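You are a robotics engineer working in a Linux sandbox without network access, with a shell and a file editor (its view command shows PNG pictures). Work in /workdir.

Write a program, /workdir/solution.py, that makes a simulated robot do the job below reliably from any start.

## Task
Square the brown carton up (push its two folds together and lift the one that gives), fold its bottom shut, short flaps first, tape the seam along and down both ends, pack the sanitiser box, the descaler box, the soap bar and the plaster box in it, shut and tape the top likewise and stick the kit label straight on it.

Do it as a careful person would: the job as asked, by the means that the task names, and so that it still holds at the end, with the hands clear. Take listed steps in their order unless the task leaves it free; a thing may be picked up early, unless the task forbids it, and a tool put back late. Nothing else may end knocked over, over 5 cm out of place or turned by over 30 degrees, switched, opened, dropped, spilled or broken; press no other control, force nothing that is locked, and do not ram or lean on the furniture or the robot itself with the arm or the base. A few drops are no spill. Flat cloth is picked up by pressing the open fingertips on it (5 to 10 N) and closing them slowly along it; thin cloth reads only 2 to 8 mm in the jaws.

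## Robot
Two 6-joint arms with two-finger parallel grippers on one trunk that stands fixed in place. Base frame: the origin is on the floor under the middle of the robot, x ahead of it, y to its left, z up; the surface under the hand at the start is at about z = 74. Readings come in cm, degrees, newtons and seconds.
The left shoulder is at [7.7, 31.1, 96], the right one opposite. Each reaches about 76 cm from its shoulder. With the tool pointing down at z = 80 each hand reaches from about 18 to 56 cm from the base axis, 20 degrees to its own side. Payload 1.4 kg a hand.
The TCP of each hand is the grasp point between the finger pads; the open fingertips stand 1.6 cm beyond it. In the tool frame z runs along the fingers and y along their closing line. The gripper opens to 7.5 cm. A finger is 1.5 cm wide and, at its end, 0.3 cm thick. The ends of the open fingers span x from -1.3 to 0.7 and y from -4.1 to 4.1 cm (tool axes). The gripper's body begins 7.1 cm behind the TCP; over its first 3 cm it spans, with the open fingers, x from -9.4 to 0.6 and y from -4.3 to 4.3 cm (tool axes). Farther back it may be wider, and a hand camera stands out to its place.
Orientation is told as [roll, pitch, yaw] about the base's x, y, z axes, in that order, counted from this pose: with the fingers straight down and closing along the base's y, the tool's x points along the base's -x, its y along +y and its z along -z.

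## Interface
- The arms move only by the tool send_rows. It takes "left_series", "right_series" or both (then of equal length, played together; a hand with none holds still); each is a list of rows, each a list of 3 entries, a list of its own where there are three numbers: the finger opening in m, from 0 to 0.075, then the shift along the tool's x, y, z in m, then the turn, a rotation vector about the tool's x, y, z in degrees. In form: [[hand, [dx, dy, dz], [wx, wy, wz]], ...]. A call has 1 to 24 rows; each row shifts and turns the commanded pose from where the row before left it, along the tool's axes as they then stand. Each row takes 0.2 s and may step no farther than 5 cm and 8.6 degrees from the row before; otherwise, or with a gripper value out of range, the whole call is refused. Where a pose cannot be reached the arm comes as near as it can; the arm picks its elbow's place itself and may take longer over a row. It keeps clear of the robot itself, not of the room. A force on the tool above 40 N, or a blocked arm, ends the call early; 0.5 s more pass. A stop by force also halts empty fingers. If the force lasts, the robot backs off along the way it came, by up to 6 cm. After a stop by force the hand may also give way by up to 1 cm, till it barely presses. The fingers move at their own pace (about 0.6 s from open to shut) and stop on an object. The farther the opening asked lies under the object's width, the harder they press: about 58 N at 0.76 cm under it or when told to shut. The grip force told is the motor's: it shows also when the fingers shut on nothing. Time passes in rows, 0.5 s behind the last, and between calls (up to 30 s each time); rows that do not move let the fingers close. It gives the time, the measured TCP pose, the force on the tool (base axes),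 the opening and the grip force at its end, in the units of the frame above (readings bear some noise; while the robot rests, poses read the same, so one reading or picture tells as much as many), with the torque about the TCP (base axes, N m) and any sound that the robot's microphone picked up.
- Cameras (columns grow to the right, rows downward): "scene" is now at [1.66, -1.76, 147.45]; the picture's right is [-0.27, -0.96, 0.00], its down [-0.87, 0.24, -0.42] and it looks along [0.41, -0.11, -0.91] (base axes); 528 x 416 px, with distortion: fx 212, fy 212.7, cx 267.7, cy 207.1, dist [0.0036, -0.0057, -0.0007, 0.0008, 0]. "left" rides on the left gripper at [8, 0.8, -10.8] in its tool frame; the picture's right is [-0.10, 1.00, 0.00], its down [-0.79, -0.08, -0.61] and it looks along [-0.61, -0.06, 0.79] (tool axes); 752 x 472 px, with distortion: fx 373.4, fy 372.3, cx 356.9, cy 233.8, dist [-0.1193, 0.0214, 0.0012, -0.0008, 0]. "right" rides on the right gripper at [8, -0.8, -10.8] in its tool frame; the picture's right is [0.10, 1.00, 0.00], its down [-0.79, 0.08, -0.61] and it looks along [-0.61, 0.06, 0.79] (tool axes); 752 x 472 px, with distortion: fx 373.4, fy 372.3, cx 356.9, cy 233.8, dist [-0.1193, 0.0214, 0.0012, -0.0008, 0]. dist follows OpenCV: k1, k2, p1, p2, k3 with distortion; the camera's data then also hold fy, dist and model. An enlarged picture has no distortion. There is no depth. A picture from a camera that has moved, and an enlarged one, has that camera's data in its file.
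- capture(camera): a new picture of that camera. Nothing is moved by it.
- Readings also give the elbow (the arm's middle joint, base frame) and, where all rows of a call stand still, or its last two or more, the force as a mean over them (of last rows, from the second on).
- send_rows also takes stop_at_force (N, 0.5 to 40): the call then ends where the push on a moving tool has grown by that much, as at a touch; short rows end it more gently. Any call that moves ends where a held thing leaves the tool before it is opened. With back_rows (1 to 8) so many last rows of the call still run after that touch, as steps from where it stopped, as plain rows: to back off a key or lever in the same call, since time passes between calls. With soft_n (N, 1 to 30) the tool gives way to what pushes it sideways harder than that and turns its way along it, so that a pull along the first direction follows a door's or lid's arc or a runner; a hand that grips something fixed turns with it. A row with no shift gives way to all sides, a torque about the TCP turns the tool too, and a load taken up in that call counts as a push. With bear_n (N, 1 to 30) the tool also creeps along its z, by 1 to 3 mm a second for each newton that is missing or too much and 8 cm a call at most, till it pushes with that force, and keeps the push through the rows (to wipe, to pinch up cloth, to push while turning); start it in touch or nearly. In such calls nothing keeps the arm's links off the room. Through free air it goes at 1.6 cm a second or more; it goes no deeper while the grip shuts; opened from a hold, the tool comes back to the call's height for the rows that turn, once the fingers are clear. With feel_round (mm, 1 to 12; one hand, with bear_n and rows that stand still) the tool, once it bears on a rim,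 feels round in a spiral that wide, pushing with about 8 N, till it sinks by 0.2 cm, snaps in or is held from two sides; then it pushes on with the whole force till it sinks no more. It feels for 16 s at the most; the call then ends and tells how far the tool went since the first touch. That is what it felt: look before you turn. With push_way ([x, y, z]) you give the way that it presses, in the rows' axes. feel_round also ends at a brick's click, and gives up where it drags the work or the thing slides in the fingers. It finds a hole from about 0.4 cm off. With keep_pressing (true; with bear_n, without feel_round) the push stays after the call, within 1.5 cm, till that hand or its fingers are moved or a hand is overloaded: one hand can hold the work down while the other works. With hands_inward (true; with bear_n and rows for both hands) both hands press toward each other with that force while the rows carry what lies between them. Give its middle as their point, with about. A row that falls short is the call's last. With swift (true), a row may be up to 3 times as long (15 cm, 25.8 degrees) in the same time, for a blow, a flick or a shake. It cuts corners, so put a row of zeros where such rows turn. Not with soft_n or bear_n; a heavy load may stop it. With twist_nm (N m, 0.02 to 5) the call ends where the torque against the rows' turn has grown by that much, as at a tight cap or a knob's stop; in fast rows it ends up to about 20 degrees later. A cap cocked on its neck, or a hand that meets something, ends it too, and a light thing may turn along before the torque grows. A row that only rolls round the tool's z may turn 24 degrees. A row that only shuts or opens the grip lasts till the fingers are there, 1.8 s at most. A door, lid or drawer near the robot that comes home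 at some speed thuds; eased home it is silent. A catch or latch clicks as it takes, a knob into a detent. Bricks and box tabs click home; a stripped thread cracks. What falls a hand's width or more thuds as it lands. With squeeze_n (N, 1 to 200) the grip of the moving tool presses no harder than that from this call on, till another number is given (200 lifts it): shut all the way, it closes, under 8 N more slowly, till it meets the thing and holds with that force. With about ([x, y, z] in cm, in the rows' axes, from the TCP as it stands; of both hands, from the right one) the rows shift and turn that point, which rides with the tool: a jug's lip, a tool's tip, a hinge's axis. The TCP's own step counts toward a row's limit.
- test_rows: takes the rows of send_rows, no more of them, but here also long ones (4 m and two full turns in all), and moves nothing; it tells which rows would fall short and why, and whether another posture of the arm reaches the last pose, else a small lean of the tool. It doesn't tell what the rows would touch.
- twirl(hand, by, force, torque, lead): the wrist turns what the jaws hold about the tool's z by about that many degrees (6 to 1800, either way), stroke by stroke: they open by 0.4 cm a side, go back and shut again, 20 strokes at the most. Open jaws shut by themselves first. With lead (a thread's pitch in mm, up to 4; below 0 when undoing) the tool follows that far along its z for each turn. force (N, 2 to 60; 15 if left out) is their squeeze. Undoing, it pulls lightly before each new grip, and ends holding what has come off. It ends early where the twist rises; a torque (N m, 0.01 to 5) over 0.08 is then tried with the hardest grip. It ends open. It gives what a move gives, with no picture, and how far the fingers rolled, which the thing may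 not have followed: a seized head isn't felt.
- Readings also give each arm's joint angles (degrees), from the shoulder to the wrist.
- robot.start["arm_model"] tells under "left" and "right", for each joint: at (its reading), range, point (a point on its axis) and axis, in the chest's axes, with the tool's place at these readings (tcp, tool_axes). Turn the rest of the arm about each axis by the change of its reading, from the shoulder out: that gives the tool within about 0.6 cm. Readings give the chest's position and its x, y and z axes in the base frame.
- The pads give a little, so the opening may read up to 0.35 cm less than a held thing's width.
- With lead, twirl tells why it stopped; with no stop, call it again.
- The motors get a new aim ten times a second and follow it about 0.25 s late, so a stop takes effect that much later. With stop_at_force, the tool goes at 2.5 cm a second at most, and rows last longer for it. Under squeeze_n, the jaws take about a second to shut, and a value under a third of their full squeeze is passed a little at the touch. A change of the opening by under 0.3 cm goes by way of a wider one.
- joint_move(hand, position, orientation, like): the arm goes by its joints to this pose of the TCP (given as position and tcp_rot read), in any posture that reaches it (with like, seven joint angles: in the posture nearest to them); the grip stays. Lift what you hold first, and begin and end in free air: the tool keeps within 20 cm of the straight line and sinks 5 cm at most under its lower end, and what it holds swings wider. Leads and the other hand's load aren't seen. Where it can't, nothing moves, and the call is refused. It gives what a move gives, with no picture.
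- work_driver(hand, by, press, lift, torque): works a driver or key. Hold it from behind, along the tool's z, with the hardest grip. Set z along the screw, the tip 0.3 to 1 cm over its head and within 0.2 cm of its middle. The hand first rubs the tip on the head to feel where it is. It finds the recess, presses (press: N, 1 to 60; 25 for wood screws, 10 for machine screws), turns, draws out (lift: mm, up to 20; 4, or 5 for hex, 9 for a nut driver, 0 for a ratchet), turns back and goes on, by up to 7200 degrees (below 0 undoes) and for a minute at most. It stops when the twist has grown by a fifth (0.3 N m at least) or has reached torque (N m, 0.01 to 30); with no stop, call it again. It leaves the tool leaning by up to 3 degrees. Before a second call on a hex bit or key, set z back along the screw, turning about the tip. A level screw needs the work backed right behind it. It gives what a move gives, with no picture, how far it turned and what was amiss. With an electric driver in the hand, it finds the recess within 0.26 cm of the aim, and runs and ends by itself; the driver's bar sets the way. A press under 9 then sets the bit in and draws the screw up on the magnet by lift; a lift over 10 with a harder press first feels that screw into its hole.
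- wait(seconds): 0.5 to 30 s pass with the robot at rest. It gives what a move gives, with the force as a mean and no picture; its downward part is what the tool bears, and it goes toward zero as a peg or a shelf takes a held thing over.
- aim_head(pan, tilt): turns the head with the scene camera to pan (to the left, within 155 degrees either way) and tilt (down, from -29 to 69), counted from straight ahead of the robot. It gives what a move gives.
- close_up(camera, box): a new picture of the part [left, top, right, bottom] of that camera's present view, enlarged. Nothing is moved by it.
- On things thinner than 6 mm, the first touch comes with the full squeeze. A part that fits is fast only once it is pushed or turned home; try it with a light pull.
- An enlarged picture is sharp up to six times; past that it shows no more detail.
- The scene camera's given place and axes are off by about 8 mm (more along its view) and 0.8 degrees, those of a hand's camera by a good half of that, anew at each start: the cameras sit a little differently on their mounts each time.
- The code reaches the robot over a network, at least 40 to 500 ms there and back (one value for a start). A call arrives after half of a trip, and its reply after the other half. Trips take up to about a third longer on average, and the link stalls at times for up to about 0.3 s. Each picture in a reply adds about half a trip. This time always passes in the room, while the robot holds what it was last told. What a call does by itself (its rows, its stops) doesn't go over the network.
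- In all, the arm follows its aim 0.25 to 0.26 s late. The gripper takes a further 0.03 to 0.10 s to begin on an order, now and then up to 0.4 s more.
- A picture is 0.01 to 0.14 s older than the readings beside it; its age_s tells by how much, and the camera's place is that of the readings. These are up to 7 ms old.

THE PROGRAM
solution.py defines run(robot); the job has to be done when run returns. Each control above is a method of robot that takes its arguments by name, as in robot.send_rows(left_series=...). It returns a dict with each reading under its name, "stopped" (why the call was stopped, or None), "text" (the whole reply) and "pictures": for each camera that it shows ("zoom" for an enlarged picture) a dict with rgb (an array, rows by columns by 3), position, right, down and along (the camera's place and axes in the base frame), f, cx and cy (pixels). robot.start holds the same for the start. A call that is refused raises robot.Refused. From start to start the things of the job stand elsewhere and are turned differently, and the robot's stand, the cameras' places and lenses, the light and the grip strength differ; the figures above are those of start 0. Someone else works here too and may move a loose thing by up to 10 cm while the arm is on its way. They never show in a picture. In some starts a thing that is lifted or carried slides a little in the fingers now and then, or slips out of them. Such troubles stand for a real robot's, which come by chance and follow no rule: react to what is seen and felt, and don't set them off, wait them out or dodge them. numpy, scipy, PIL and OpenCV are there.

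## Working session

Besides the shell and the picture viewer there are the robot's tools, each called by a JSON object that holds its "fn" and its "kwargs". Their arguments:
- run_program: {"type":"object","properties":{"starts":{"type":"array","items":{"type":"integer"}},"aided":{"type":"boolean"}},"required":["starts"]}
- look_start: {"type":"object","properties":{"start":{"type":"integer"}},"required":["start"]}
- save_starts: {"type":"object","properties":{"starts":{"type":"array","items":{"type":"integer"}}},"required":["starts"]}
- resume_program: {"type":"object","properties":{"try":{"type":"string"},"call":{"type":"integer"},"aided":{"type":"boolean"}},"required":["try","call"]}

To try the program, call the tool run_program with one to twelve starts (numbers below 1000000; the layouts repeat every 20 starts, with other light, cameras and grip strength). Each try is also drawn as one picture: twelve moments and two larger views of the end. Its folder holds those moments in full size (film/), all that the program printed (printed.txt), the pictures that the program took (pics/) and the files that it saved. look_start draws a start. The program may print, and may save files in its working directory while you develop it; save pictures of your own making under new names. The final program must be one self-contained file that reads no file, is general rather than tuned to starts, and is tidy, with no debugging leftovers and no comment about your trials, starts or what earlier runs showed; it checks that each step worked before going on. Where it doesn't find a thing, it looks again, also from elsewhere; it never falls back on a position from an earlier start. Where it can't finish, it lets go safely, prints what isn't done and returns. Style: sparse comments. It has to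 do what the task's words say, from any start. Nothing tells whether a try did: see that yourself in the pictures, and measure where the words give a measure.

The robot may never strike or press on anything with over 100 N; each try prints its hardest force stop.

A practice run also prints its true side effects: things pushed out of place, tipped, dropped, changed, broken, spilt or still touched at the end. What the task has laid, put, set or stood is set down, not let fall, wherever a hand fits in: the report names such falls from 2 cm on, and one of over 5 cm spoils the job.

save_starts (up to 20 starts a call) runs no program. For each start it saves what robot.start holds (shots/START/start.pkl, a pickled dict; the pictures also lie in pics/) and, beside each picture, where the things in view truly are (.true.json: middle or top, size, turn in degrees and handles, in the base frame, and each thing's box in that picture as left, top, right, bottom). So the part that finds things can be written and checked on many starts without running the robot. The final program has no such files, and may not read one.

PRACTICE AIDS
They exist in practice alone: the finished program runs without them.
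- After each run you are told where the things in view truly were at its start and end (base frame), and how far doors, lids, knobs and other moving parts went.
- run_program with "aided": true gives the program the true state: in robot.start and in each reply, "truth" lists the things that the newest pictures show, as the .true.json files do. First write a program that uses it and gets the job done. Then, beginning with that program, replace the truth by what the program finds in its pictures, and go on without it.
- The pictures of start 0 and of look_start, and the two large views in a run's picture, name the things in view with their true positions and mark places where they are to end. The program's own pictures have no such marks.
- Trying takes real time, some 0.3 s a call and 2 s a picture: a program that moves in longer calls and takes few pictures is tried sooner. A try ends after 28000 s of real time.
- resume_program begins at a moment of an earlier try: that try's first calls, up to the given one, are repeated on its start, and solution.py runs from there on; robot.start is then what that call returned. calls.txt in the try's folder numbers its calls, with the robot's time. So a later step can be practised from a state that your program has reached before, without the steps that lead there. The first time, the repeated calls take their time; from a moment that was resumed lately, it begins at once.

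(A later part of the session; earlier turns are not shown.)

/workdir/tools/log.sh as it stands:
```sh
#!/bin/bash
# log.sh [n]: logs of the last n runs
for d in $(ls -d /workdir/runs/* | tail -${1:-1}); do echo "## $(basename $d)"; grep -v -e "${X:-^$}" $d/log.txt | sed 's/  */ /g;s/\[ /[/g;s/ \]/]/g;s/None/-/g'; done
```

```bash
cd /workdir; X="box#\|bar#\|label#\|gun#\|^ *[0-9]* [LR] \|  cal\|flat#2" tools/log.sh 4 | cut -c1-170
```

```text
## 107_start0
== 0 survey call 0 t 0
== 1 choose_spot call 52 t 114
== 2 crack call 53 t 115
 flat#31 lyi [46 -21 -90 4 0 0 0 0] m=0.95 err [-0.1 -0.2 -0.1] 0.1 2.0 [-, 0, -, 0]
 see#33 lyi [47 -21 -89 4 0 -19 0 0] m=0.98 err [-0.1 -0.2 -0.2] 0.5 2.0 [-, -19, 0, 0]
 settle l2>2 r4>1
== 3 open_up call 82 t 199
 see#34 lyi [47 -21 -89 4 0 -18 0 0] m=0.98 err [-0.1 -0.1 -0.2] 0.6 2.0 [-, -19, 0, 0]
 see#36 lyi [48 -18 -89 52 0 -20 0 0] m=0.98 err [-0. -0.2 -0.2] -0.3 51.599999999999994 [-, -19, 1, 0]
 settle l4>4 r2>2
== 4 stand call 103 t 256
 see#37 lyi [48 -18 -89 52 0 -20 0 0] m=0.98 err [-0.1 -0.2 -0.2] -0.3 51.599999999999994 [-, -19, 1, 0]
 see#39 inv [44 -19 -22 56 0 -20 0 0] m=0.95 err [-0.3 -0. -0.1] 0.2 55.3 [0, -20, 1, 0]
 settle l1>1 l14>1
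== 5 true_up call 119 t 298
 see#40 inv [44 -19 -22 55 0 -19 0 -1] m=0.95 err [-0.3 -0.1 -0.1] 0.1 55.3 [0, -20, 1, 0]
 see#42 inv [43 -19 -27 94 0 -20 0 0] m=0.94 err [-0.2 0. -0.1] -0.1 94.3 [0, -20, 1, 0]
 settle l7>1 r5>2 l2>2 r4>2
== 6 start_near_flap call 141 t 349
 see#43 inv [43 -19 -27 94 -1 -20 1 0] m=0.94 err [-0.3 0. -0.1] -0.1 94.3 [0, -20, 1, 0]
 refit#45 inv [43 -20 -25 91 -1 -20 0 0] m=0.94 err [-0.3 0. -0.1] 0.3 90.6 [0, -20, -1, 0]
 press l 138 r 5.4 f 4.5 [-0.2 -0.5 -0.1] 3.398646346819973 87.3 [140, -20, -2, 0]
 see#46 inv [43 -20 -22 87 15 -20 0 0] m=0.94 err [-0.4 0. -0.1] -0.1 87.2 [93, -20, -1, 0]
!! start near flap, try 1: the near flap has not bent inward
 see#47 inv [43 -20 -22 87 16 -19 -2 0] m=0.94 err [-0.3 0. -0.1] 0.1 87.2 [93, -20, -1, 0]
 refit#49 inv [43 -20 -24 87 16 -19 0 0] m=0.94 err [-0.5 0. -0.1] -0.3 87.2 [83, -20, -1, 0]
 press l 123 r 5.2 f 4.5 [-0.9 0. -0.1] 0.24400964599215058 87.2 [124, -20, -1, 0]
 see#50 inv [43 -20 -24 88 84 -19 0 0] m=0.94 err [-0.3 0. -0.1] 0.1 87.2 [83, -20, -1, 0]
 settle r5>4 l13>3 r1>1 l11>3
== 7 shut_short_flaps call 202 t 480
 see#51 inv [43 -20 -24 88 84 -19 1 0] m=0.94 err [-0.4 0.1 -0.1] 0.1 87.2 [83, -20, -1, 0]
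 refit#53 inv [43 -19 -22 89 84 -30 1 0] m=0.94 err [-0.5 0.1 0.2] -0.3 87.2 [82, -27, -1, 0]
 press r 138 r 5.5 f 6.9 [-0.9 -0. 0.] -0.787898892099065 86.3 [132, -29, -1, 0]
 press r 145 r 5.9 f 5.7 [-0.1 -0.1 -0.1] -1.3137432372224822 94.1 [82, -30, 146, 0]
 see#54 inv [43 -20 -22 90 82 -20 87 0] m=0.97 err [-0.3 0.1 -0.1] 0.1 89.5 [82, -20, 87, 0]
 settle l8>3 r4>2 r7>3
== 8 bend_long_flap left call 248 t 586
 see#55 inv [43 -20 -22 90 82 -20 87 0] m=0.97 err [-0.3 0. -0.1] 0.1 89.5 [82, -20, 87, 0]
 press l 87 r 6.6 f 6.5 [0.5 -0.1 -0.1] -0.42414543559863915 87.2 [90, 90, 90, 0]
 see#57 inv [44 -20 -22 88 82 49 87 0] m=0.98 err [-0.2 0. -0.1] 0.4 87.3 [85, 51, 89, 0]
 settle l4>4 r5>1
== 9 bend_long_flap right call 268 t 630
 see#58 inv [44 -20 -22 88 82 50 87 0] m=0.98 err [-0.2 0. -0.1] 0.5 87.3 [85, 51, 89, 0]
 press r 92 r 5.0 f 6.5 [0. 0.4 -0.1] 0.48816500261295914 89.2 [90, 50, 90, 90]
 see#60 inv [45 -19 -22 89 82 49 87 50] m=0.96 err [-0.2 -0.1 -0.1] -0.4 88.9 [88, 50, 88, 51]
 settle l8>3 r3>2
== 10 tape call 287 t 672
 see#64 inv [44 -19 -22 89 82 49 87 50] m=0.96 err [-0.2 -0. -0.1] -0.4 88.9 [88, 50, 88, 51]
 STOP 323 stopped in row 14 (left hand): the arm was blocked (hand on something outside); the comman
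 STOP 324 stopped in row 6 (left hand): the arm was blocked (hand on something outside); the command
 STOP 325 stopped in row 6 (left hand): the arm was blocked (hand on something outside); the command
 STOP 326 stopped in row 6 (left hand): the arm was blocked (hand on something outside); the command
!! tape, try 1: a move was stopped: stopped in row 6 (left hand): the arm was blocked (hand on something outside); the commanded pose is now the measured one
 see#68 inv [44 -18 -26 89 82 52 87 50] m=0.97 err [-0.2 -0. -0.1] -0.3 88.7 [88, 52, 88, 52]
 STOP 356 stopped in row 14 (left hand): the arm was blocked (hand on something outside); the comman
!! tape, try 2: a move was stopped: stopped in row 14 (left hand): the arm was blocked (hand on something outside); the commanded pose is now the measured one
 see#72 inv [43 -17 -30 90 82 50 87 51] m=0.98 err [-0.2 0. -0.1] 0.6 88.6 [88, 52, 88, 52]
 STOP 386 stopped in row 14 (left hand): the arm was blocked (hand on something outside); the comman
!! tape, try 3: a move was stopped: stopped in row 14 (left hand): the arm was blocked (hand on something outside); the commanded pose is now the measured one
GAVE UP 'tape' failed 3 times
== end call 399 t 902
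## 107_start10
== 0 survey call 0 t 0
== 1 choose_spot call 52 t 104
== 2 crack call 53 t 106
 flat#31 lyi [46 -17 -86 4 0 0 0 0] m=0.95 err [-0.3 -0.2 -0.1] 0.7 2.0 [-, 0, -, -]
 see#33 lyi [46 -17 -86 4 0 -12 0 0] m=0.98 err [-0.3 -0.2 -0.2] 0.3 2.0 [-, -15, 0, -]
!! crack, try 1: the flap did not come up
 flat#34 lyi [46 -17 -85 4 0 0 0 0] m=0.95 err [-0.4 -0.3 -0.2] -0.1 2.0 [-, -15, 0, -]
 see#36 lyi [46 -17 -86 4 0 -25 0 0] m=0.98 err [-0.3 -0.2 -0.2] 0.3 2.0 [-, -27, 0, -]
 settle l3>3 r3>0 l2>2 r5>3
== 3 open_up call 106 t 241
 see#37 lyi [46 -17 -86 4 0 -25 0 0] m=0.98 err [-0.3 -0.2 -0.2] 0.3 2.0 [-, -27, 0, -]
 see#39 lyi [47 -14 -85 52 0 -26 0 0] m=0.96 err [-0. -0.3 -0.2] -0.2 51.19999999999999 [-, -27, 0, -]
 settle l6>12 r3>2
== 4 stand call 127 t 294
 see#40 lyi [47 -14 -85 52 0 -26 0 0] m=0.96 err [0. -0.2 -0.2] -0.1 51.19999999999999 [-, -27, 0, -]
 see#42 inv [44 -18 -23 53 0 -26 0 0] m=0.96 err [-0.3 -0.1 -0.1] 0.5 52.1 [0, -, 0, 0]
 settle l1>1 l14>3
== 5 true_up call 144 t 334
 see#43 inv [44 -18 -23 52 0 -27 0 -1] m=0.95 err [-0.3 -0.1 -0.1] 0.5 52.1 [0, -, 0, 0]
 see#45 inv [44 -19 -28 90 0 -25 0 -1] m=0.97 err [-0.2 -0.1 -0.1] -0.3 90.4 [0, -, 0, -1]
 settle l6>2 r3>2 l3>5 r2>3
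== 6 start_near_flap call 166 t 381
 see#46 inv [44 -19 -28 90 -2 -24 1 -1] m=0.96 err [-0.3 -0.1 -0.1] -0.3 90.4 [0, -, 0, -1]
 refit#48 inv [44 -19 -28 89 -2 -24 0 -1] m=0.96 err [-0.2 -0.1 -0.1] -0.2 88.9 [0, -26, 0, -1]
 press l 136 r 5.0 f 4.5 [-0.3 -0.3 -0.1] 1.1179530643309903 87.8 [138, -26, -1, -1]
 see#49 inv [44 -19 -28 87 82 -24 0 -1] m=0.96 err [-0.2 -0.1 -0.1] 0.2 87.8 [82, -, -1, -1]
 settle r5>2 l11>2
== 7 shut_short_flaps call 197 t 442
 see#50 inv [44 -19 -28 88 80 -25 0 -1] m=0.97 err [-0.2 -0.1 -0.1] 0.2 87.8 [82, -, -1, -1]
 refit#52 inv [45 -19 -26 89 80 -30 0 -1] m=0.97 err [-0.4 0.1 0.2] -0.5 87.9 [82, -27, -1, -1]
 press r 140 r 5.6 f 6.9 [-0.9 -0.1 -0.1] -1.2424563572084395 86.2 [133, -30, -1, -1]
 press r 146 r 5.8 f 4.5 [-0. 0. -0.1] -0.9855263327049357 93.5 [82, -30, 147, -1]
 see#53 inv [44 -19 -26 90 82 -27 87 -1] m=0.95 err [-0.2 -0.1 -0.1] 0.1 89.9 [81, -, 88, -1]
 settle l6>17 r4>1 r12>1
== 8 bend_long_flap left call 242 t 540
 see#54 inv [44 -19 -26 90 82 -27 87 -1] m=0.95 err [-0.2 -0.1 -0.1] 0.2 89.9 [81, -, 88, -1]
 press l 90 r 4.6 f 6.5 [-0.3 -0. -0.1] 7.1177667246099645 87.2 [90, 90, 90, 0]
 see#56 inv [44 -20 -18 87 82 50 87 0] m=0.97 err [-0.2 -0. -0.1] 0.7 87.3 [85, 51, 89, 0]
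 settle l3>1 r6>2
== 9 bend_long_flap right call 262 t 579
 see#57 inv [44 -20 -18 87 82 50 87 0] m=0.97 err [-0.2 0. -0.1] 0.6 87.3 [85, 51, 89, 0]
 press r 92 r 5.0 f 6.5 [0. 0.4 -0.1] 0.6290139464849247 89.2 [90, 50, 90, 90]
 see#59 inv [45 -19 -18 89 82 49 87 48] m=0.97 err [-0.2 -0.1 -0.1] -0.2 89.2 [87, 50, 88, 51]
 settle l9>1 r0>1
== 10 tape call 280 t 616
 see#63 inv [45 -19 -18 90 82 49 87 49] m=0.97 err [-0.2 -0.1 -0.1] -0.0 89.2 [87, 50, 88, 51]
 gun #66 before err handle [0.1 -0.2 0.] centre [-0.3 -0.4 -0.1] roller b -0.8 -21.0 89
 roll [13. -4.2] is [12.7 0.2 -4.3] true b -0.7 carton [-0.2 -0.1 -0.1]
 322 heard: rip
 roll [11.6 -4.2] is [10.9 0.1 -4.3] true b -1.0 carton [-0.9 -0.1 -0.1]
 roll [10.9 -4.2] is [10.1 0.1 -4.3] true b -0.9 carton [-1.7 -0.1 -0.1]
 324 heard: rip
 roll [10.9 -2.5] is [8.1 -0.2 -3.4] true b -1.3 carton [-3.7 -0.1 -0.1]
 325 heard: rip
 roll [10.9 -0.5] is [8.1 -0.3 -1.6] true b -1.3 carton [-3.7 -0.1 -0.1]
 326 heard: rip
 roll [8.1 2.] is [3.5 0.5 1.3] true b -0.4 carton [-3.7 -0.1 -0.1]
 327 heard: rip
 roll [3.5 1.3] is [2.8 0.3 1.2] true b -0.4 carton [-3.7 -0.1 -0.1]
 roll [3.6 1.2] is [2.8 0.3 1.2] true b -0.4 carton [-3.7 -0.1 -0.1]
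 332 heard: rip, rip
 roll [-4.9 1.2] is [-4.9 -0.1 1.2] true b -0.9 carton [-3.7 -0.1 -0.1]
 333 heard: rip, rip
 roll [-10.9 1.2] is [-11.1 0.2 1.2] true b -0.5 carton [-3.7 -0.1 -0.1]
 roll [-11.6 1.2] is [-11.5 0. 1.2] true b -0.7 carton [-3.7 -0.1 -0.1]
 335 heard: rip
 roll [-12.3 1.2] is [-12.3 -0.1 1.2] true b -0.9 carton [-3.7 -0.1 -0.1]
 roll [-13. 1.2] is [-12.9 -0.1 1.2] true b -0.9 carton [-3.7 -0.1 -0.1]
 roll [-13.7 1.2] is [-15.4 -1.8 -1.8] true b -2.0 carton [-3.7 -0.1 -0.1]
 roll [-15.2 -1.3] is [-14.6 -0.5 -0.8] true b -1.2 carton [-3.6 -0.2 -0.1]
 roll [-15.2 -4.8] is [-14.6 -0.1 -3.9] true b -0.7 carton [-3.6 -0.3 -0.1]
 340 heard: rip, snap
 roll [-15.2 -4.8] is [-13.9 0. -4.] true b -0.7 carton [-2.7 -0.3 -0.1]
 roll [-17.2 -3.8] is [-17.6 0.7 -3.3] true b 0.2 carton [-2.7 -0.3 -0.1]
 roll [-18.2 5.] is [-18.2 0.6 5.2] true b -0.0 carton [-2.8 -0.3 -0.1]
 see#67 inv [42 -19 -16 90 90 90 90 90] m=0.97 err [-0.2 0.1 -0.1] 0.2 89.5 [90, 90, 90, 90]
 settle r5>2 r2>2 r7>3 r5>1 r4>1 l5>3 r1>1 r4>2
== 11 turn_over call 357 t 788
 see#68 inv [42 -19 -16 90 90 90 90 90] m=0.97 err [-0.2 0.1 -0.1] 0.3 89.5 [90, 90, 90, 90]
 STOP 369 stopped in row 3 (left hand): the arm was blocked (hand on something outside); the command
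!! turn over, try 1: a move was stopped: stopped in row 3 (left hand): the arm was blocked (hand on something outside); the commanded pose is now the measured one
 see#70 inv [42 -15 5 90 90 90 90 90] m=0.97 err [-0.2 0.1 -0.1] 0.4 89.5 [90, 90, 90, 90]
 STOP 396 stopped in row 13 (left hand): the arm was blocked (hand on something outside); the comman
!! turn over, try 2: a move was stopped: stopped in row 13 (left hand): the arm was blocked (hand on something outside); the commanded pose is now the measured one
 see#72 fac [41 -14 14 90 0 0 0 0] m=0.98 err [-0.2 0.1 -0.] 75.8 89.5 [1, 0, 0, 0]
 see#74 fac [42 -17 -34 90 0 0 0 0] m=0.96 err [-0.2 -0.1 -0.1] 78.7 89.4 [-, -, 0, 1]
 see#76 upr [44 -18 -32 90 0 0 0 0] m=0.95 err [-0.3 0.1 0.1] 0.3 89.4 [1, 1, 0, 1]
 settle l4>12 r7>6 l1>2 r6>1 l2>3 r5>8 l4>4 r10>4
== 12 splay call 450 t 1003
 see#77 upr [44 -18 -32 88 37 0 -1 0] m=0.95 err [-0.1 0. 0.1] 0.4 89.4 [1, 1, 0, 1]
 refit#79 upr [44 -18 -36 89 37 0 0 0] m=0.95 err [-0.3 -0.1 0.1] -0.0 89.4 [1, 1, 0, 1]
!! splay, try 1: the left hand cannot reach [43. -15. 90.]
 see#80 upr [44 -18 -35 90 37 0 -1 0] m=0.95 err [-0.2 -0. 0.1] 0.6 89.4 [1, 1, 0, 1]
 see#82 upr [43 -18 -23 90 34 0 2 0] m=0.96 err [-0.4 -0.1 0.1] -0.3 89.4 [1, 0, 0, 1]
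 refit#84 upr [43 -18 -25 91 34 0 0 0] m=0.96 err [-0.3 -0.1 0.1] -0.3 89.4 [1, 0, 0, 1]
 press l 117 r 7.7 f 5.7 [-0.3 -0.1 -0.] -0.2684702029187136 89.4 [-118, -2, -1, 1]
 see#85 upr [44 -18 -24 90 32 0 1 0] m=0.95 err [-0.3 -0.2 -0.] -0.3 89.4 [-43, -2, 0, 1]
!! splay, try 2: the near flap has not bent outward
 see#86 upr [44 -18 -24 90 32 0 1 0] m=0.95 err [-0.3 -0.2 -0.] -0.2 89.4 [-43, -, 0, 1]
 refit#88 upr [44 -18 -25 90 32 0 0 0] m=0.95 err [-0.3 -0.2 -0.] -0.5 89.4 [-, -1, -1, 1]
 press l 119 r 7.5 f 4.5 [-0.3 -0.2 -0.] -0.4750905616402292 89.4 [-120, -1, -1, 1]
 see#89 upr [44 -19 -24 90 30 0 2 0] m=0.95 err [-0.3 -0.1 -0.] -0.4 89.5 [-39, -, 0, 1]
!! splay, try 3: the near flap has not bent outward
GAVE UP 'splay' failed 3 times
== end call 545 t 1180
## 107_start3
== 0 survey call 0 t 0
== 1 choose_spot call 52 t 104
== 2 crack call 53 t 105
 flat#31 lyi [50 -20 -90 4 0 0 0 0] m=0.95 err [-0.3 -0.3 -0.1] -0.0 2.0 [-, 0, -, -]
 see#33 lyi [50 -20 -89 4 0 -18 0 0] m=0.98 err [-0.3 -0.2 -0.2] 0.1 2.0 [-, -19, 0, -]
 settle l4>1 r6>1
== 3 open_up call 83 t 186
 see#34 lyi [50 -20 -89 4 0 -18 0 0] m=0.98 err [-0.3 -0.2 -0.2] 0.0 2.0 [-, -19, 0, -]
 see#36 lyi [51 -17 -89 52 0 -20 0 0] m=0.98 err [-0.1 -0.3 -0.2] -0.3 51.69999999999999 [-, -19, 0, -]
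 settle l6>1 r4>5
== 4 stand call 104 t 240
 see#37 lyi [51 -17 -89 53 0 -20 0 0] m=0.98 err [-0. -0.3 -0.2] -0.3 51.69999999999999 [-, -19, 0, -]
 see#39 inv [45 -20 -23 53 0 -20 0 0] m=0.96 err [-0.4 -0.1 -0.1] 0.4 52.5 [0, -20, 0, 0]
 settle l1>1 l12>1
== 5 true_up call 121 t 280
 see#40 inv [45 -20 -23 52 0 -20 0 -1] m=0.96 err [-0.4 -0.1 -0.1] 0.6 52.5 [0, -20, 0, 0]
 see#42 inv [43 -19 -26 92 0 -20 0 0] m=0.96 err [-0.3 -0. -0.1] -0.2 92.1 [0, -20, 0, -1]
 settle l5>8 r6>3 l3>3 r3>3
== 6 start_near_flap call 143 t 326
 see#43 inv [43 -19 -26 92 0 -20 0 0] m=0.96 err [-0.3 -0. -0.1] -0.2 92.1 [0, -20, 0, -1]
 refit#45 inv [43 -19 -26 90 0 -20 0 0] m=0.96 err [-0.4 -0. -0.1] -0.0 90.4 [0, -20, -2, -1]
 press l 138 r 5.3 f 4.5 [-0.4 -0.2 -0.] 1.2725729992802712 89.6 [139, -20, -2, -1]
 see#46 inv [42 -19 -25 89 79 -20 -1 0] m=0.96 err [-0.2 -0. -0.1] -0.2 89.4 [82, -20, -1, -1]
 settle r4>9 l10>4
== 7 shut_short_flaps call 174 t 387
 see#47 inv [42 -19 -25 89 79 -20 -1 0] m=0.97 err [-0.2 -0. -0.1] -0.1 89.4 [82, -20, -1, -1]
 refit#49 inv [43 -18 -23 89 79 -30 -1 0] m=0.97 err [-0.4 -0.1 0.1] -0.4 88.9 [82, -28, -1, -1]
 press r 137 r 5.5 f 4.5 [-0.8 -0.1 -0.1] -0.6662538720174211 86.3 [132, -29, -1, -1]
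 press r 146 r 5.8 f 4.5 [-0.1 -0.1 -0.1] -1.19178252038148 94.5 [82, -29, 146, -1]
 see#50 inv [43 -18 -23 90 80 -20 86 0] m=0.97 err [-0.3 -0. -0.1] -0.1 89.5 [82, -20, 88, -1]
 settle l6>5 r3>3 r11>2
== 8 bend_long_flap left call 217 t 483
 see#51 inv [43 -18 -23 89 80 -20 86 -1] m=0.97 err [-0.3 -0.1 -0.1] -0.3 89.5 [82, -20, 88, -1]
 press l 88 r 4.8 f 6.5 [-0. -0.2 -0.1] 2.75220545264402 87.2 [90, 90, 90, 0]
 see#53 inv [43 -19 -18 87 80 50 86 0] m=0.97 err [-0.2 -0.1 -0.1] 0.1 87.2 [85, 51, 89, 0]
 settle l2>1 r7>3
== 9 bend_long_flap right call 235 t 521
 see#54 inv [43 -19 -18 87 80 50 86 0] m=0.97 err [-0.2 -0.1 -0.1] 0.0 87.2 [85, 51, 89, 0]
 press r 92 r 5.0 f 6.5 [0.1 0.5 -0.1] 0.7391484168939684 89.2 [90, 50, 90, 90]
 see#56 inv [44 -18 -16 89 80 48 86 50] m=0.98 err [-0.3 -0.1 -0.1] 0.1 88.1 [88, 50, 88, 51]
 settle l5>6 r1>1
== 10 tape call 254 t 559
 see#60 inv [43 -18 -16 89 80 48 86 49] m=0.98 err [-0.2 -0. -0.1] -0.1 88.1 [88, 50, 88, 51]
 STOP 289 stopped in row 14 (left hand): the arm was blocked (hand on something outside); the comman
 STOP 290 stopped in row 6 (left hand): the arm was blocked (hand on something outside); the command
 STOP 291 stopped in row 6 (left hand): the arm was blocked (hand on something outside); the command
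 STOP 292 stopped in row 6 (left hand): the arm was blocked (hand on something outside); the command
!! tape, try 1: a move was stopped: stopped in row 6 (left hand): the arm was blocked (hand on something outside); the commanded pose is now the measured one
 see#64 inv [42 -18 -21 87 80 52 86 50] m=0.98 err [-0.2 -0.1 -0.1] -0.6 87.9 [88, 53, 88, 52]
 gun #67 before err handle [-0.4 -0.2 0.5] centre [-0.6 -0.4 0.4] roller b -0.8 -15.0 92
 roll [13. -4.2] is [13.1 0.3 -3.] true b -0.6 carton [-0.2 -0.1 -0.1]
 roll [11.7 -4.2] is [9.9 -0.6 -4.] true b -1.7 carton [-2.3 -0. -0.1]
 336 heard: rip
 roll [9.9 -4.2] is [7.5 -0.6 -4.3] true b -1.7 carton [-4.7 0. -0.1]
 337 heard: rip
 roll [9.9 -2.5] is [6.1 -0.7 -3.2] true b -1.8 carton [-6.1 0.2 -0.1]
 roll [9.9 -0.5] is [6.1 -0.6 -1.1] true b -1.8 carton [-6.1 0.2 -0.1]
 roll [6.1 2.] is [0.9 -0.3 1.5] true b -1.3 carton [-6.3 0.2 -0.1]
 roll [0.9 1.3] is [-0.1 -1.1 0.9] true b -1.9 carton [-6.3 0.2 -0.1]
 341 heard: snap, rip
 roll [1.6 0.9] is [0.8 -0.4 0.9] true b -1.2 carton [-6.3 0.2 -0.1]
 345 heard: rip, rip, rip
 roll [-6.9 0.9] is [-7.5 -0.4 1.2] true b -1.0 carton [-6.3 0.2 -0.1]
 346 heard: rip, rip
 roll [-12.9 0.9] is [-12.9 -0. 1.3] true b -0.8 carton [-6.3 0.2 -0.1]
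 roll [-13.6 1.3] is [-13.7 -0.3 1.3] true b -0.9 carton [-6.3 0.2 -0.1]
 348 heard: rip
 roll [-14.3 1.3] is [-14.3 -0.4 1.4] true b -0.9 carton [-6.3 0.2 -0.1]
 roll [-15. 1.3] is [-14.9 -0.4 1.4] true b -1.0 carton [-6.3 0.2 -0.1]
 roll [-15.7 1.3] is [-16.9 -0.3 0.4] true b -1.0 carton [-6.3 0.2 -0.1]
 roll [-17.2 -1.2] is [-15.7 -1. -0.1] true b -1.6 carton [-4.8 -0.8 0.1]
 roll [-17.2 -4.7] is [-15.7 -0.7 -3.2] true b -1.4 carton [-4.8 -0.9 0.1]
 353 heard: snap
 roll [-17.2 -4.7] is [-15.6 0.2 -2.8] true b -0.5 carton [-4.4 -0.6 0.3]
 roll [-19.2 -3.7] is [-19.1 0.1 -3.4] true b -0.3 carton [-4.8 -0.9 0.]
 roll [-20.2 5.] is [-20.7 0.8 6.] true b 0.4 carton [-4.7 -1. 0.]
 see#68 inv [38 -17 -11 89 90 90 90 90] m=0.97 err [-0.2 -0. -0.1] 0.2 88.8 [90, 90, 90, 90]
 settle r2>2 r2>6 r2>1 r6>1 r3>1 l6>2 r12>8 r9>2 r3>2 l18>11 r13>11 r9>4
== 11 turn_over call 371 t 806
 see#69 inv [38 -17 -10 89 90 90 90 90] m=0.97 err [-0.2 -0. -0.1] 0.0 88.8 [90, 90, 90, 90]
 see#71 upr [41 -18 -18 91 0 0 0 0] m=0.96 err [-0.3 -0.1 -0.] -0.2 88.7 [0, -1, 0, 1]
 settle l21>10 r5>3
== 12 splay call 398 t 872
 see#72 upr [41 -18 -17 90 44 0 1 0] m=0.97 err [-0.3 -0.1 -0.] -0.6 88.7 [0, -1, 0, 1]
 refit#74 upr [41 -17 -20 92 44 0 0 0] m=0.97 err [-0.2 -0.1 -0.] -0.0 88.7 [0, -1, 1, 1]
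 press l 114 r 10.4 f 4.5 [-0.3 0. -0.] -0.751209432404039 88.7 [-86, -1, 0, 1]
 see#75 upr [42 -17 -20 90 38 0 2 0] m=0.97 err [-0.3 -0.2 -0.] -0.3 88.7 [-35, -1, 2, 1]
!! splay, try 1: the near flap has not bent outward
 429 left hand out of reach, approached as far as the arm can: row 2 (row 2: joint 4 at its end (1 is at the shoulder); short by 0.5 cm and 1.0 degrees)
 see#76 upr [42 -17 -19 90 37 0 2 0] m=0.97 err [-0.4 -0.2 -0.] -0.4 88.7 [-35, -1, 2, 1]
 refit#78 upr [42 -17 -23 91 37 0 0 0] m=0.97 err [-0.3 -0.2 -0.] -0.2 88.7 [-, -1, 0, 1]
 press l 113 r 9.0 f 4.5 [-0.4 -0.2 -0.] -0.15168241657654846 88.7 [-101, -2, -1, 1]
 see#79 upr [42 -17 -22 91 35 0 1 0] m=0.97 err [-0.4 -0.2 -0.] -0.3 88.7 [-31, -1, 0, 1]
!! splay, try 2: the near flap has not bent outward
 see#80 upr [42 -17 -22 91 35 0 0 0] m=0.97 err [-0.3 -0.1 -0.] -0.1 88.7 [-31, -1, 0, 1]
 refit#82 upr [43 -17 -24 91 35 0 0 0] m=0.97 err [-0.3 -0.2 -0.] -0.4 88.7 [-, -1, 0, 1]
 press l 112 r 8.8 f 4.5 [-0.3 -0.1 -0.] -0.404454067455184 88.7 [-102, -2, 0, 1]
 see#83 upr [43 -17 -24 90 31 0 2 0] m=0.97 err [-0.4 -0.2 -0.] -0.5 88.7 [-34, -2, 1, 1]
!! splay, try 3: the near flap has not bent outward
GAVE UP 'splay' failed 3 times
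== end call 492 t 1060
## 107_start6
== 0 survey call 0 t 0
== 1 choose_spot call 52 t 101
== 2 crack call 53 t 102
 flat#31 lyi [46 -20 -83 4 0 0 0 0] m=0.95 err [-0.1 -0.3 -0.1] 0.2 2.0 [-, 0, -, 0]
 see#33 lyi [47 -20 -82 4 0 -15 0 0] m=0.98 err [-0.1 -0.3 -0.2] 0.4 2.0 [-, -17, 0, 0]
 settle l5>6 r4>1
== 3 open_up call 83 t 179
 see#34 lyi [47 -20 -82 4 0 -15 0 0] m=0.98 err [-0.2 -0.3 -0.2] 0.4 2.0 [-, -17, 0, 0]
 see#36 lyi [48 -17 -83 56 0 -15 0 0] m=0.97 err [0.1 -0.2 -0.2] 0.6 54.7 [-, -14, 1, 0]
 settle l6>14 r3>1
== 4 stand call 104 t 231
 see#37 lyi [48 -17 -83 56 0 -15 0 0] m=0.97 err [0.1 -0.2 -0.2] 0.4 54.7 [-, -14, 1, 0]
 see#39 inv [44 -19 -23 57 0 -15 0 0] m=0.95 err [-0.2 -0.2 -0.1] 0.4 56.3 [0, -, 1, 0]
 settle l3>2 l14>0
== 5 true_up call 123 t 272
 see#40 inv [44 -19 -23 56 0 -14 0 -1] m=0.95 err [-0.2 -0.2 -0.1] 0.4 56.3 [0, -, 1, 0]
 see#42 inv [43 -19 -25 92 0 -17 0 -1] m=0.95 err [-0.2 -0.1 -0.1] -0.1 92.6 [0, -, 1, -1]
 settle l4>5 r4>3 l2>2 r4>1
== 6 start_near_flap call 145 t 320
 see#43 inv [43 -19 -25 92 -1 -18 2 -1] m=0.94 err [-0.2 -0.1 -0.1] -0.2 92.6 [0, -, 1, -1]
 refit#45 inv [43 -19 -25 91 -1 -18 0 -1] m=0.94 err [-0.2 -0.1 -0.1] -0.4 90.8 [0, -18, 0, -1]
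 press l 138 r 5.3 f 4.5 [-0.2 -0.4 -0.1] 0.9137280145222348 89.4 [139, -18, -1, -1]
 see#46 inv [43 -19 -24 90 82 -18 -1 -1] m=0.95 err [-0.2 -0.1 -0.1] -0.3 89.4 [82, -, -1, -1]
 settle r7>2 l11>3
== 7 shut_short_flaps call 176 t 380
 see#47 inv [43 -19 -24 89 82 -17 -1 -1] m=0.95 err [-0.2 -0.1 -0.1] -0.3 89.4 [82, -, -1, -1]
 refit#49 inv [44 -18 -21 90 82 -30 -1 -1] m=0.95 err [-0.6 -0.1 0.4] -0.7 88.8 [82, -24, -1, -1]
 press r 141 r 5.5 f 8.1 [-1.2 -0.3 0.2] -1.935649591394622 86.2 [133, -27, -1, -1]
 press r 146 r 6.0 f 6.9 [-0.1 -0.3 0.1] -0.6580377213628239 94.4 [82, -28, 148, -1]
 see#50 inv [44 -18 -20 90 81 -18 90 -1] m=0.93 err [-0.2 -0.1 -0.1] 0.4 89.2 [82, -, 90, -1]
 settle l6>2 r2>3 r6>2
== 8 bend_long_flap left call 224 t 480
 see#51 inv [44 -18 -20 89 81 -18 90 -1] m=0.93 err [-0.2 -0.1 -0.1] 0.5 89.2 [82, -, 90, -1]
 press l 85 r 4.9 f 6.5 [0.3 0.1 -0.1] 1.1853225058155132 87.2 [90, 88, 90, 0]
 see#53 inv [44 -19 -17 87 81 49 90 0] m=0.97 err [-0.2 -0.1 -0.1] 0.6 87.3 [85, 50, 90, 0]
 settle l4>4 r8>3
== 9 bend_long_flap right call 243 t 517
 see#54 inv [44 -19 -17 87 81 50 90 0] m=0.97 err [-0.2 -0.1 -0.1] 0.7 87.3 [85, 50, 90, 0]
 press r 93 r 4.9 f 6.5 [0.1 0.1 -0.1] 0.6951910525009453 89.4 [90, 49, 90, 90]
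 see#56 inv [44 -18 -16 90 81 47 90 50] m=0.97 err [-0.2 -0.1 -0.1] -0.0 88.5 [88, 49, 90, 51]
 settle l6>9 r2>1
== 10 tape call 262 t 554
 see#60 inv [44 -18 -16 89 81 48 90 49] m=0.97 err [-0.2 -0.1 -0.1] -0.3 88.5 [88, 49, 90, 51]
 gun #63 before err handle [-0. -0.5 0.2] centre [-0.4 -1.1 0.1] roller b -1.9 -24.0 88
 roll [13. -4.2] is [12.7 0.3 -4.5] true b -1.5 carton [-0.2 -0.2 -0.1]
 roll [11.7 -4.2] is [11.3 -0.1 -4.4] true b -2.1 carton [-0.7 -0.2 -0.1]
 roll [11.3 -4.2] is [11.3 -0.1 -4.4] true b -2.2 carton [-0.7 -0.2 -0.1]
 roll [11.3 -2.5] is [8.7 -0.5 -3.4] true b -2.7 carton [-3.3 -0.2 -0.1]
 roll [11.3 -0.5] is [8.7 -0.4 -1.6] true b -2.6 carton [-3.3 -0.2 -0.1]
 312 heard: rip
 roll [8.7 2.] is [3.9 0.5 1.1] true b -1.4 carton [-3.3 -0.2 -0.1]
 313 heard: rip
 roll [3.9 1.3] is [3.2 0.2 1.] true b -1.5 carton [-3.3 -0.2 -0.1]
 roll [4.2 1.] is [3.5 0.2 0.9] true b -1.4 carton [-3.3 -0.2 -0.1]
 318 heard: rip, rip
 roll [-4.3 0.9] is [-4.4 -0. 1.1] true b -1.8 carton [-3.3 -0.3 -0.1]
 319 heard: rip, rip
 roll [-10.3 0.9] is [-10.4 0.2 1.] true b -1.7 carton [-3.3 -0.3 -0.1]
 roll [-11. 1.] is [-10.9 0. 1.] true b -1.7 carton [-3.3 -0.3 -0.1]
 roll [-11.7 1.] is [-11.7 -0.1 1.] true b -2.0 carton [-3.3 -0.3 -0.1]
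 roll [-12.4 1.] is [-12.3 -0. 1.] true b -1.7 carton [-3.3 -0.3 -0.1]
 roll [-13.1 1.] is [-14.4 -0.8 -0.7] true b -2.1 carton [-3.3 -0.3 -0.1]
 roll [-14.6 -1.5] is [-13.5 -1.4 -1.2] true b -2.9 carton [-2.9 -0.5 -0.1]
 roll [-14.6 -5.] is [-13.5 -0.9 -4.3] true b -2.5 carton [-2.9 -0.5 -0.1]
 326 heard: snap
 roll [-14.6 -5.] is [-12.8 -0.8 -4.4] true b -2.6 carton [-2.1 -0.5 -0.1]
 roll [-16.6 -4.] is [-16.8 0.5 -3.7] true b -1.2 carton [-2.1 -0.5 -0.1]
 roll [-17.6 5.] is [-17.6 0.6 5.] true b -0.9 carton [-2.1 -0.5 -0.1]
 see#64 inv [42 -18 -13 88 90 90 90 90] m=0.97 err [-0.2 -0.1 -0.1] -0.0 88.0 [90, 90, 90, 90]
 settle r4>8 r6>6 r3>2 r8>1 r3>1 l6>5 r3>3 r3>2
== 11 turn_over call 343 t 726
 see#65 inv [42 -18 -13 88 90 90 90 90] m=0.97 err [-0.2 -0.1 -0.1] 0.1 88.0 [90, 90, 90, 90]
 see#67 fac [45 -18 -26 100 0 0 0 0] m=0.94 err [0.1 -0.1 -0.5] 0.5 88.0 [0, 1, -, 90]
 see#69 fac [45 -19 -35 99 0 0 0 0] m=0.96 err [0.4 0.1 -0.4] 0.1 87.9 [0, 1, -, 90]
!! turn over, try 1: the carton has not turned over
 see#71 fac [45 -19 -31 104 0 0 0 0] m=0.95 err [0.5 0.2 -0.6] -0.5 87.5 [0, 4, -, 90]
 see#73 upr [44 -18 -38 93 0 0 0 0] m=0.94 err [-0.2 0.1 0.] 0.1 87.5 [0, 6, 0, 1]
 settle l8>4 r7>3 l5>3 r8>4 l3>3 r8>1 l4>2 r5>2
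== 12 splay call 441 t 935
 see#74 upr [44 -18 -38 93 32 0 0 0] m=0.95 err [-0.3 0.1 0.] -0.0 87.5 [0, 6, 0, 1]
 see#76 upr [43 -18 -22 93 34 0 0 0] m=0.94 err [-0.3 -0.1 0.1] -0.3 87.5 [0, 3, 0, 1]
 refit#78 upr [43 -18 -23 93 34 0 0 0] m=0.94 err [-0.4 -0.1 0.1] -0.4 87.5 [-, 3, -1, 1]
 press l 118 r 10.5 f 8.1 [-0.8 0. 0.1] 0.17888974694256632 87.4 [-110, 3, -2, 1]
 see#79 upr [44 -18 -22 93 28 0 1 0] m=0.94 err [-0.3 -0.1 0.1] -0.0 87.5 [-34, 3, 0, 1]
!! splay, try 1: the near flap has not bent outward
 see#80 upr [44 -18 -23 93 28 0 1 0] m=0.94 err [-0.4 -0.1 0.1] 0.2 87.5 [-34, 3, 0, 1]
 refit#82 upr [44 -18 -23 93 28 0 0 0] m=0.94 err [-0.3 -0.1 0.1] 0.0 87.5 [-, 3, 0, 1]
 press l 115 r 7.7 f 4.5 [-0.4 -0.1 0.1] 0.020737302239155042 87.5 [-119, 3, -1, 1]
 see#83 upr [45 -18 -22 94 26 0 0 0] m=0.94 err [-0.3 -0.2 0.1] -0.0 - [-39, 3, 0, 1]
!! splay, try 2: the near flap has not bent outward
 see#84 upr [45 -19 -23 93 25 0 1 0] m=0.95 err [-0.4 -0.1 0.1] 0.2 - [-39, 3, 0, 1]
 refit#86 upr [45 -18 -24 93 25 0 0 0] m=0.95 err [-0.4 -0.1 0.1] 0.1 87.5 [-, 3, 0, 1]
!! splay, try 3: the left hand cannot reach [43. -15. 92.]
GAVE UP 'splay' failed 3 times
== end call 537 t 1110
```

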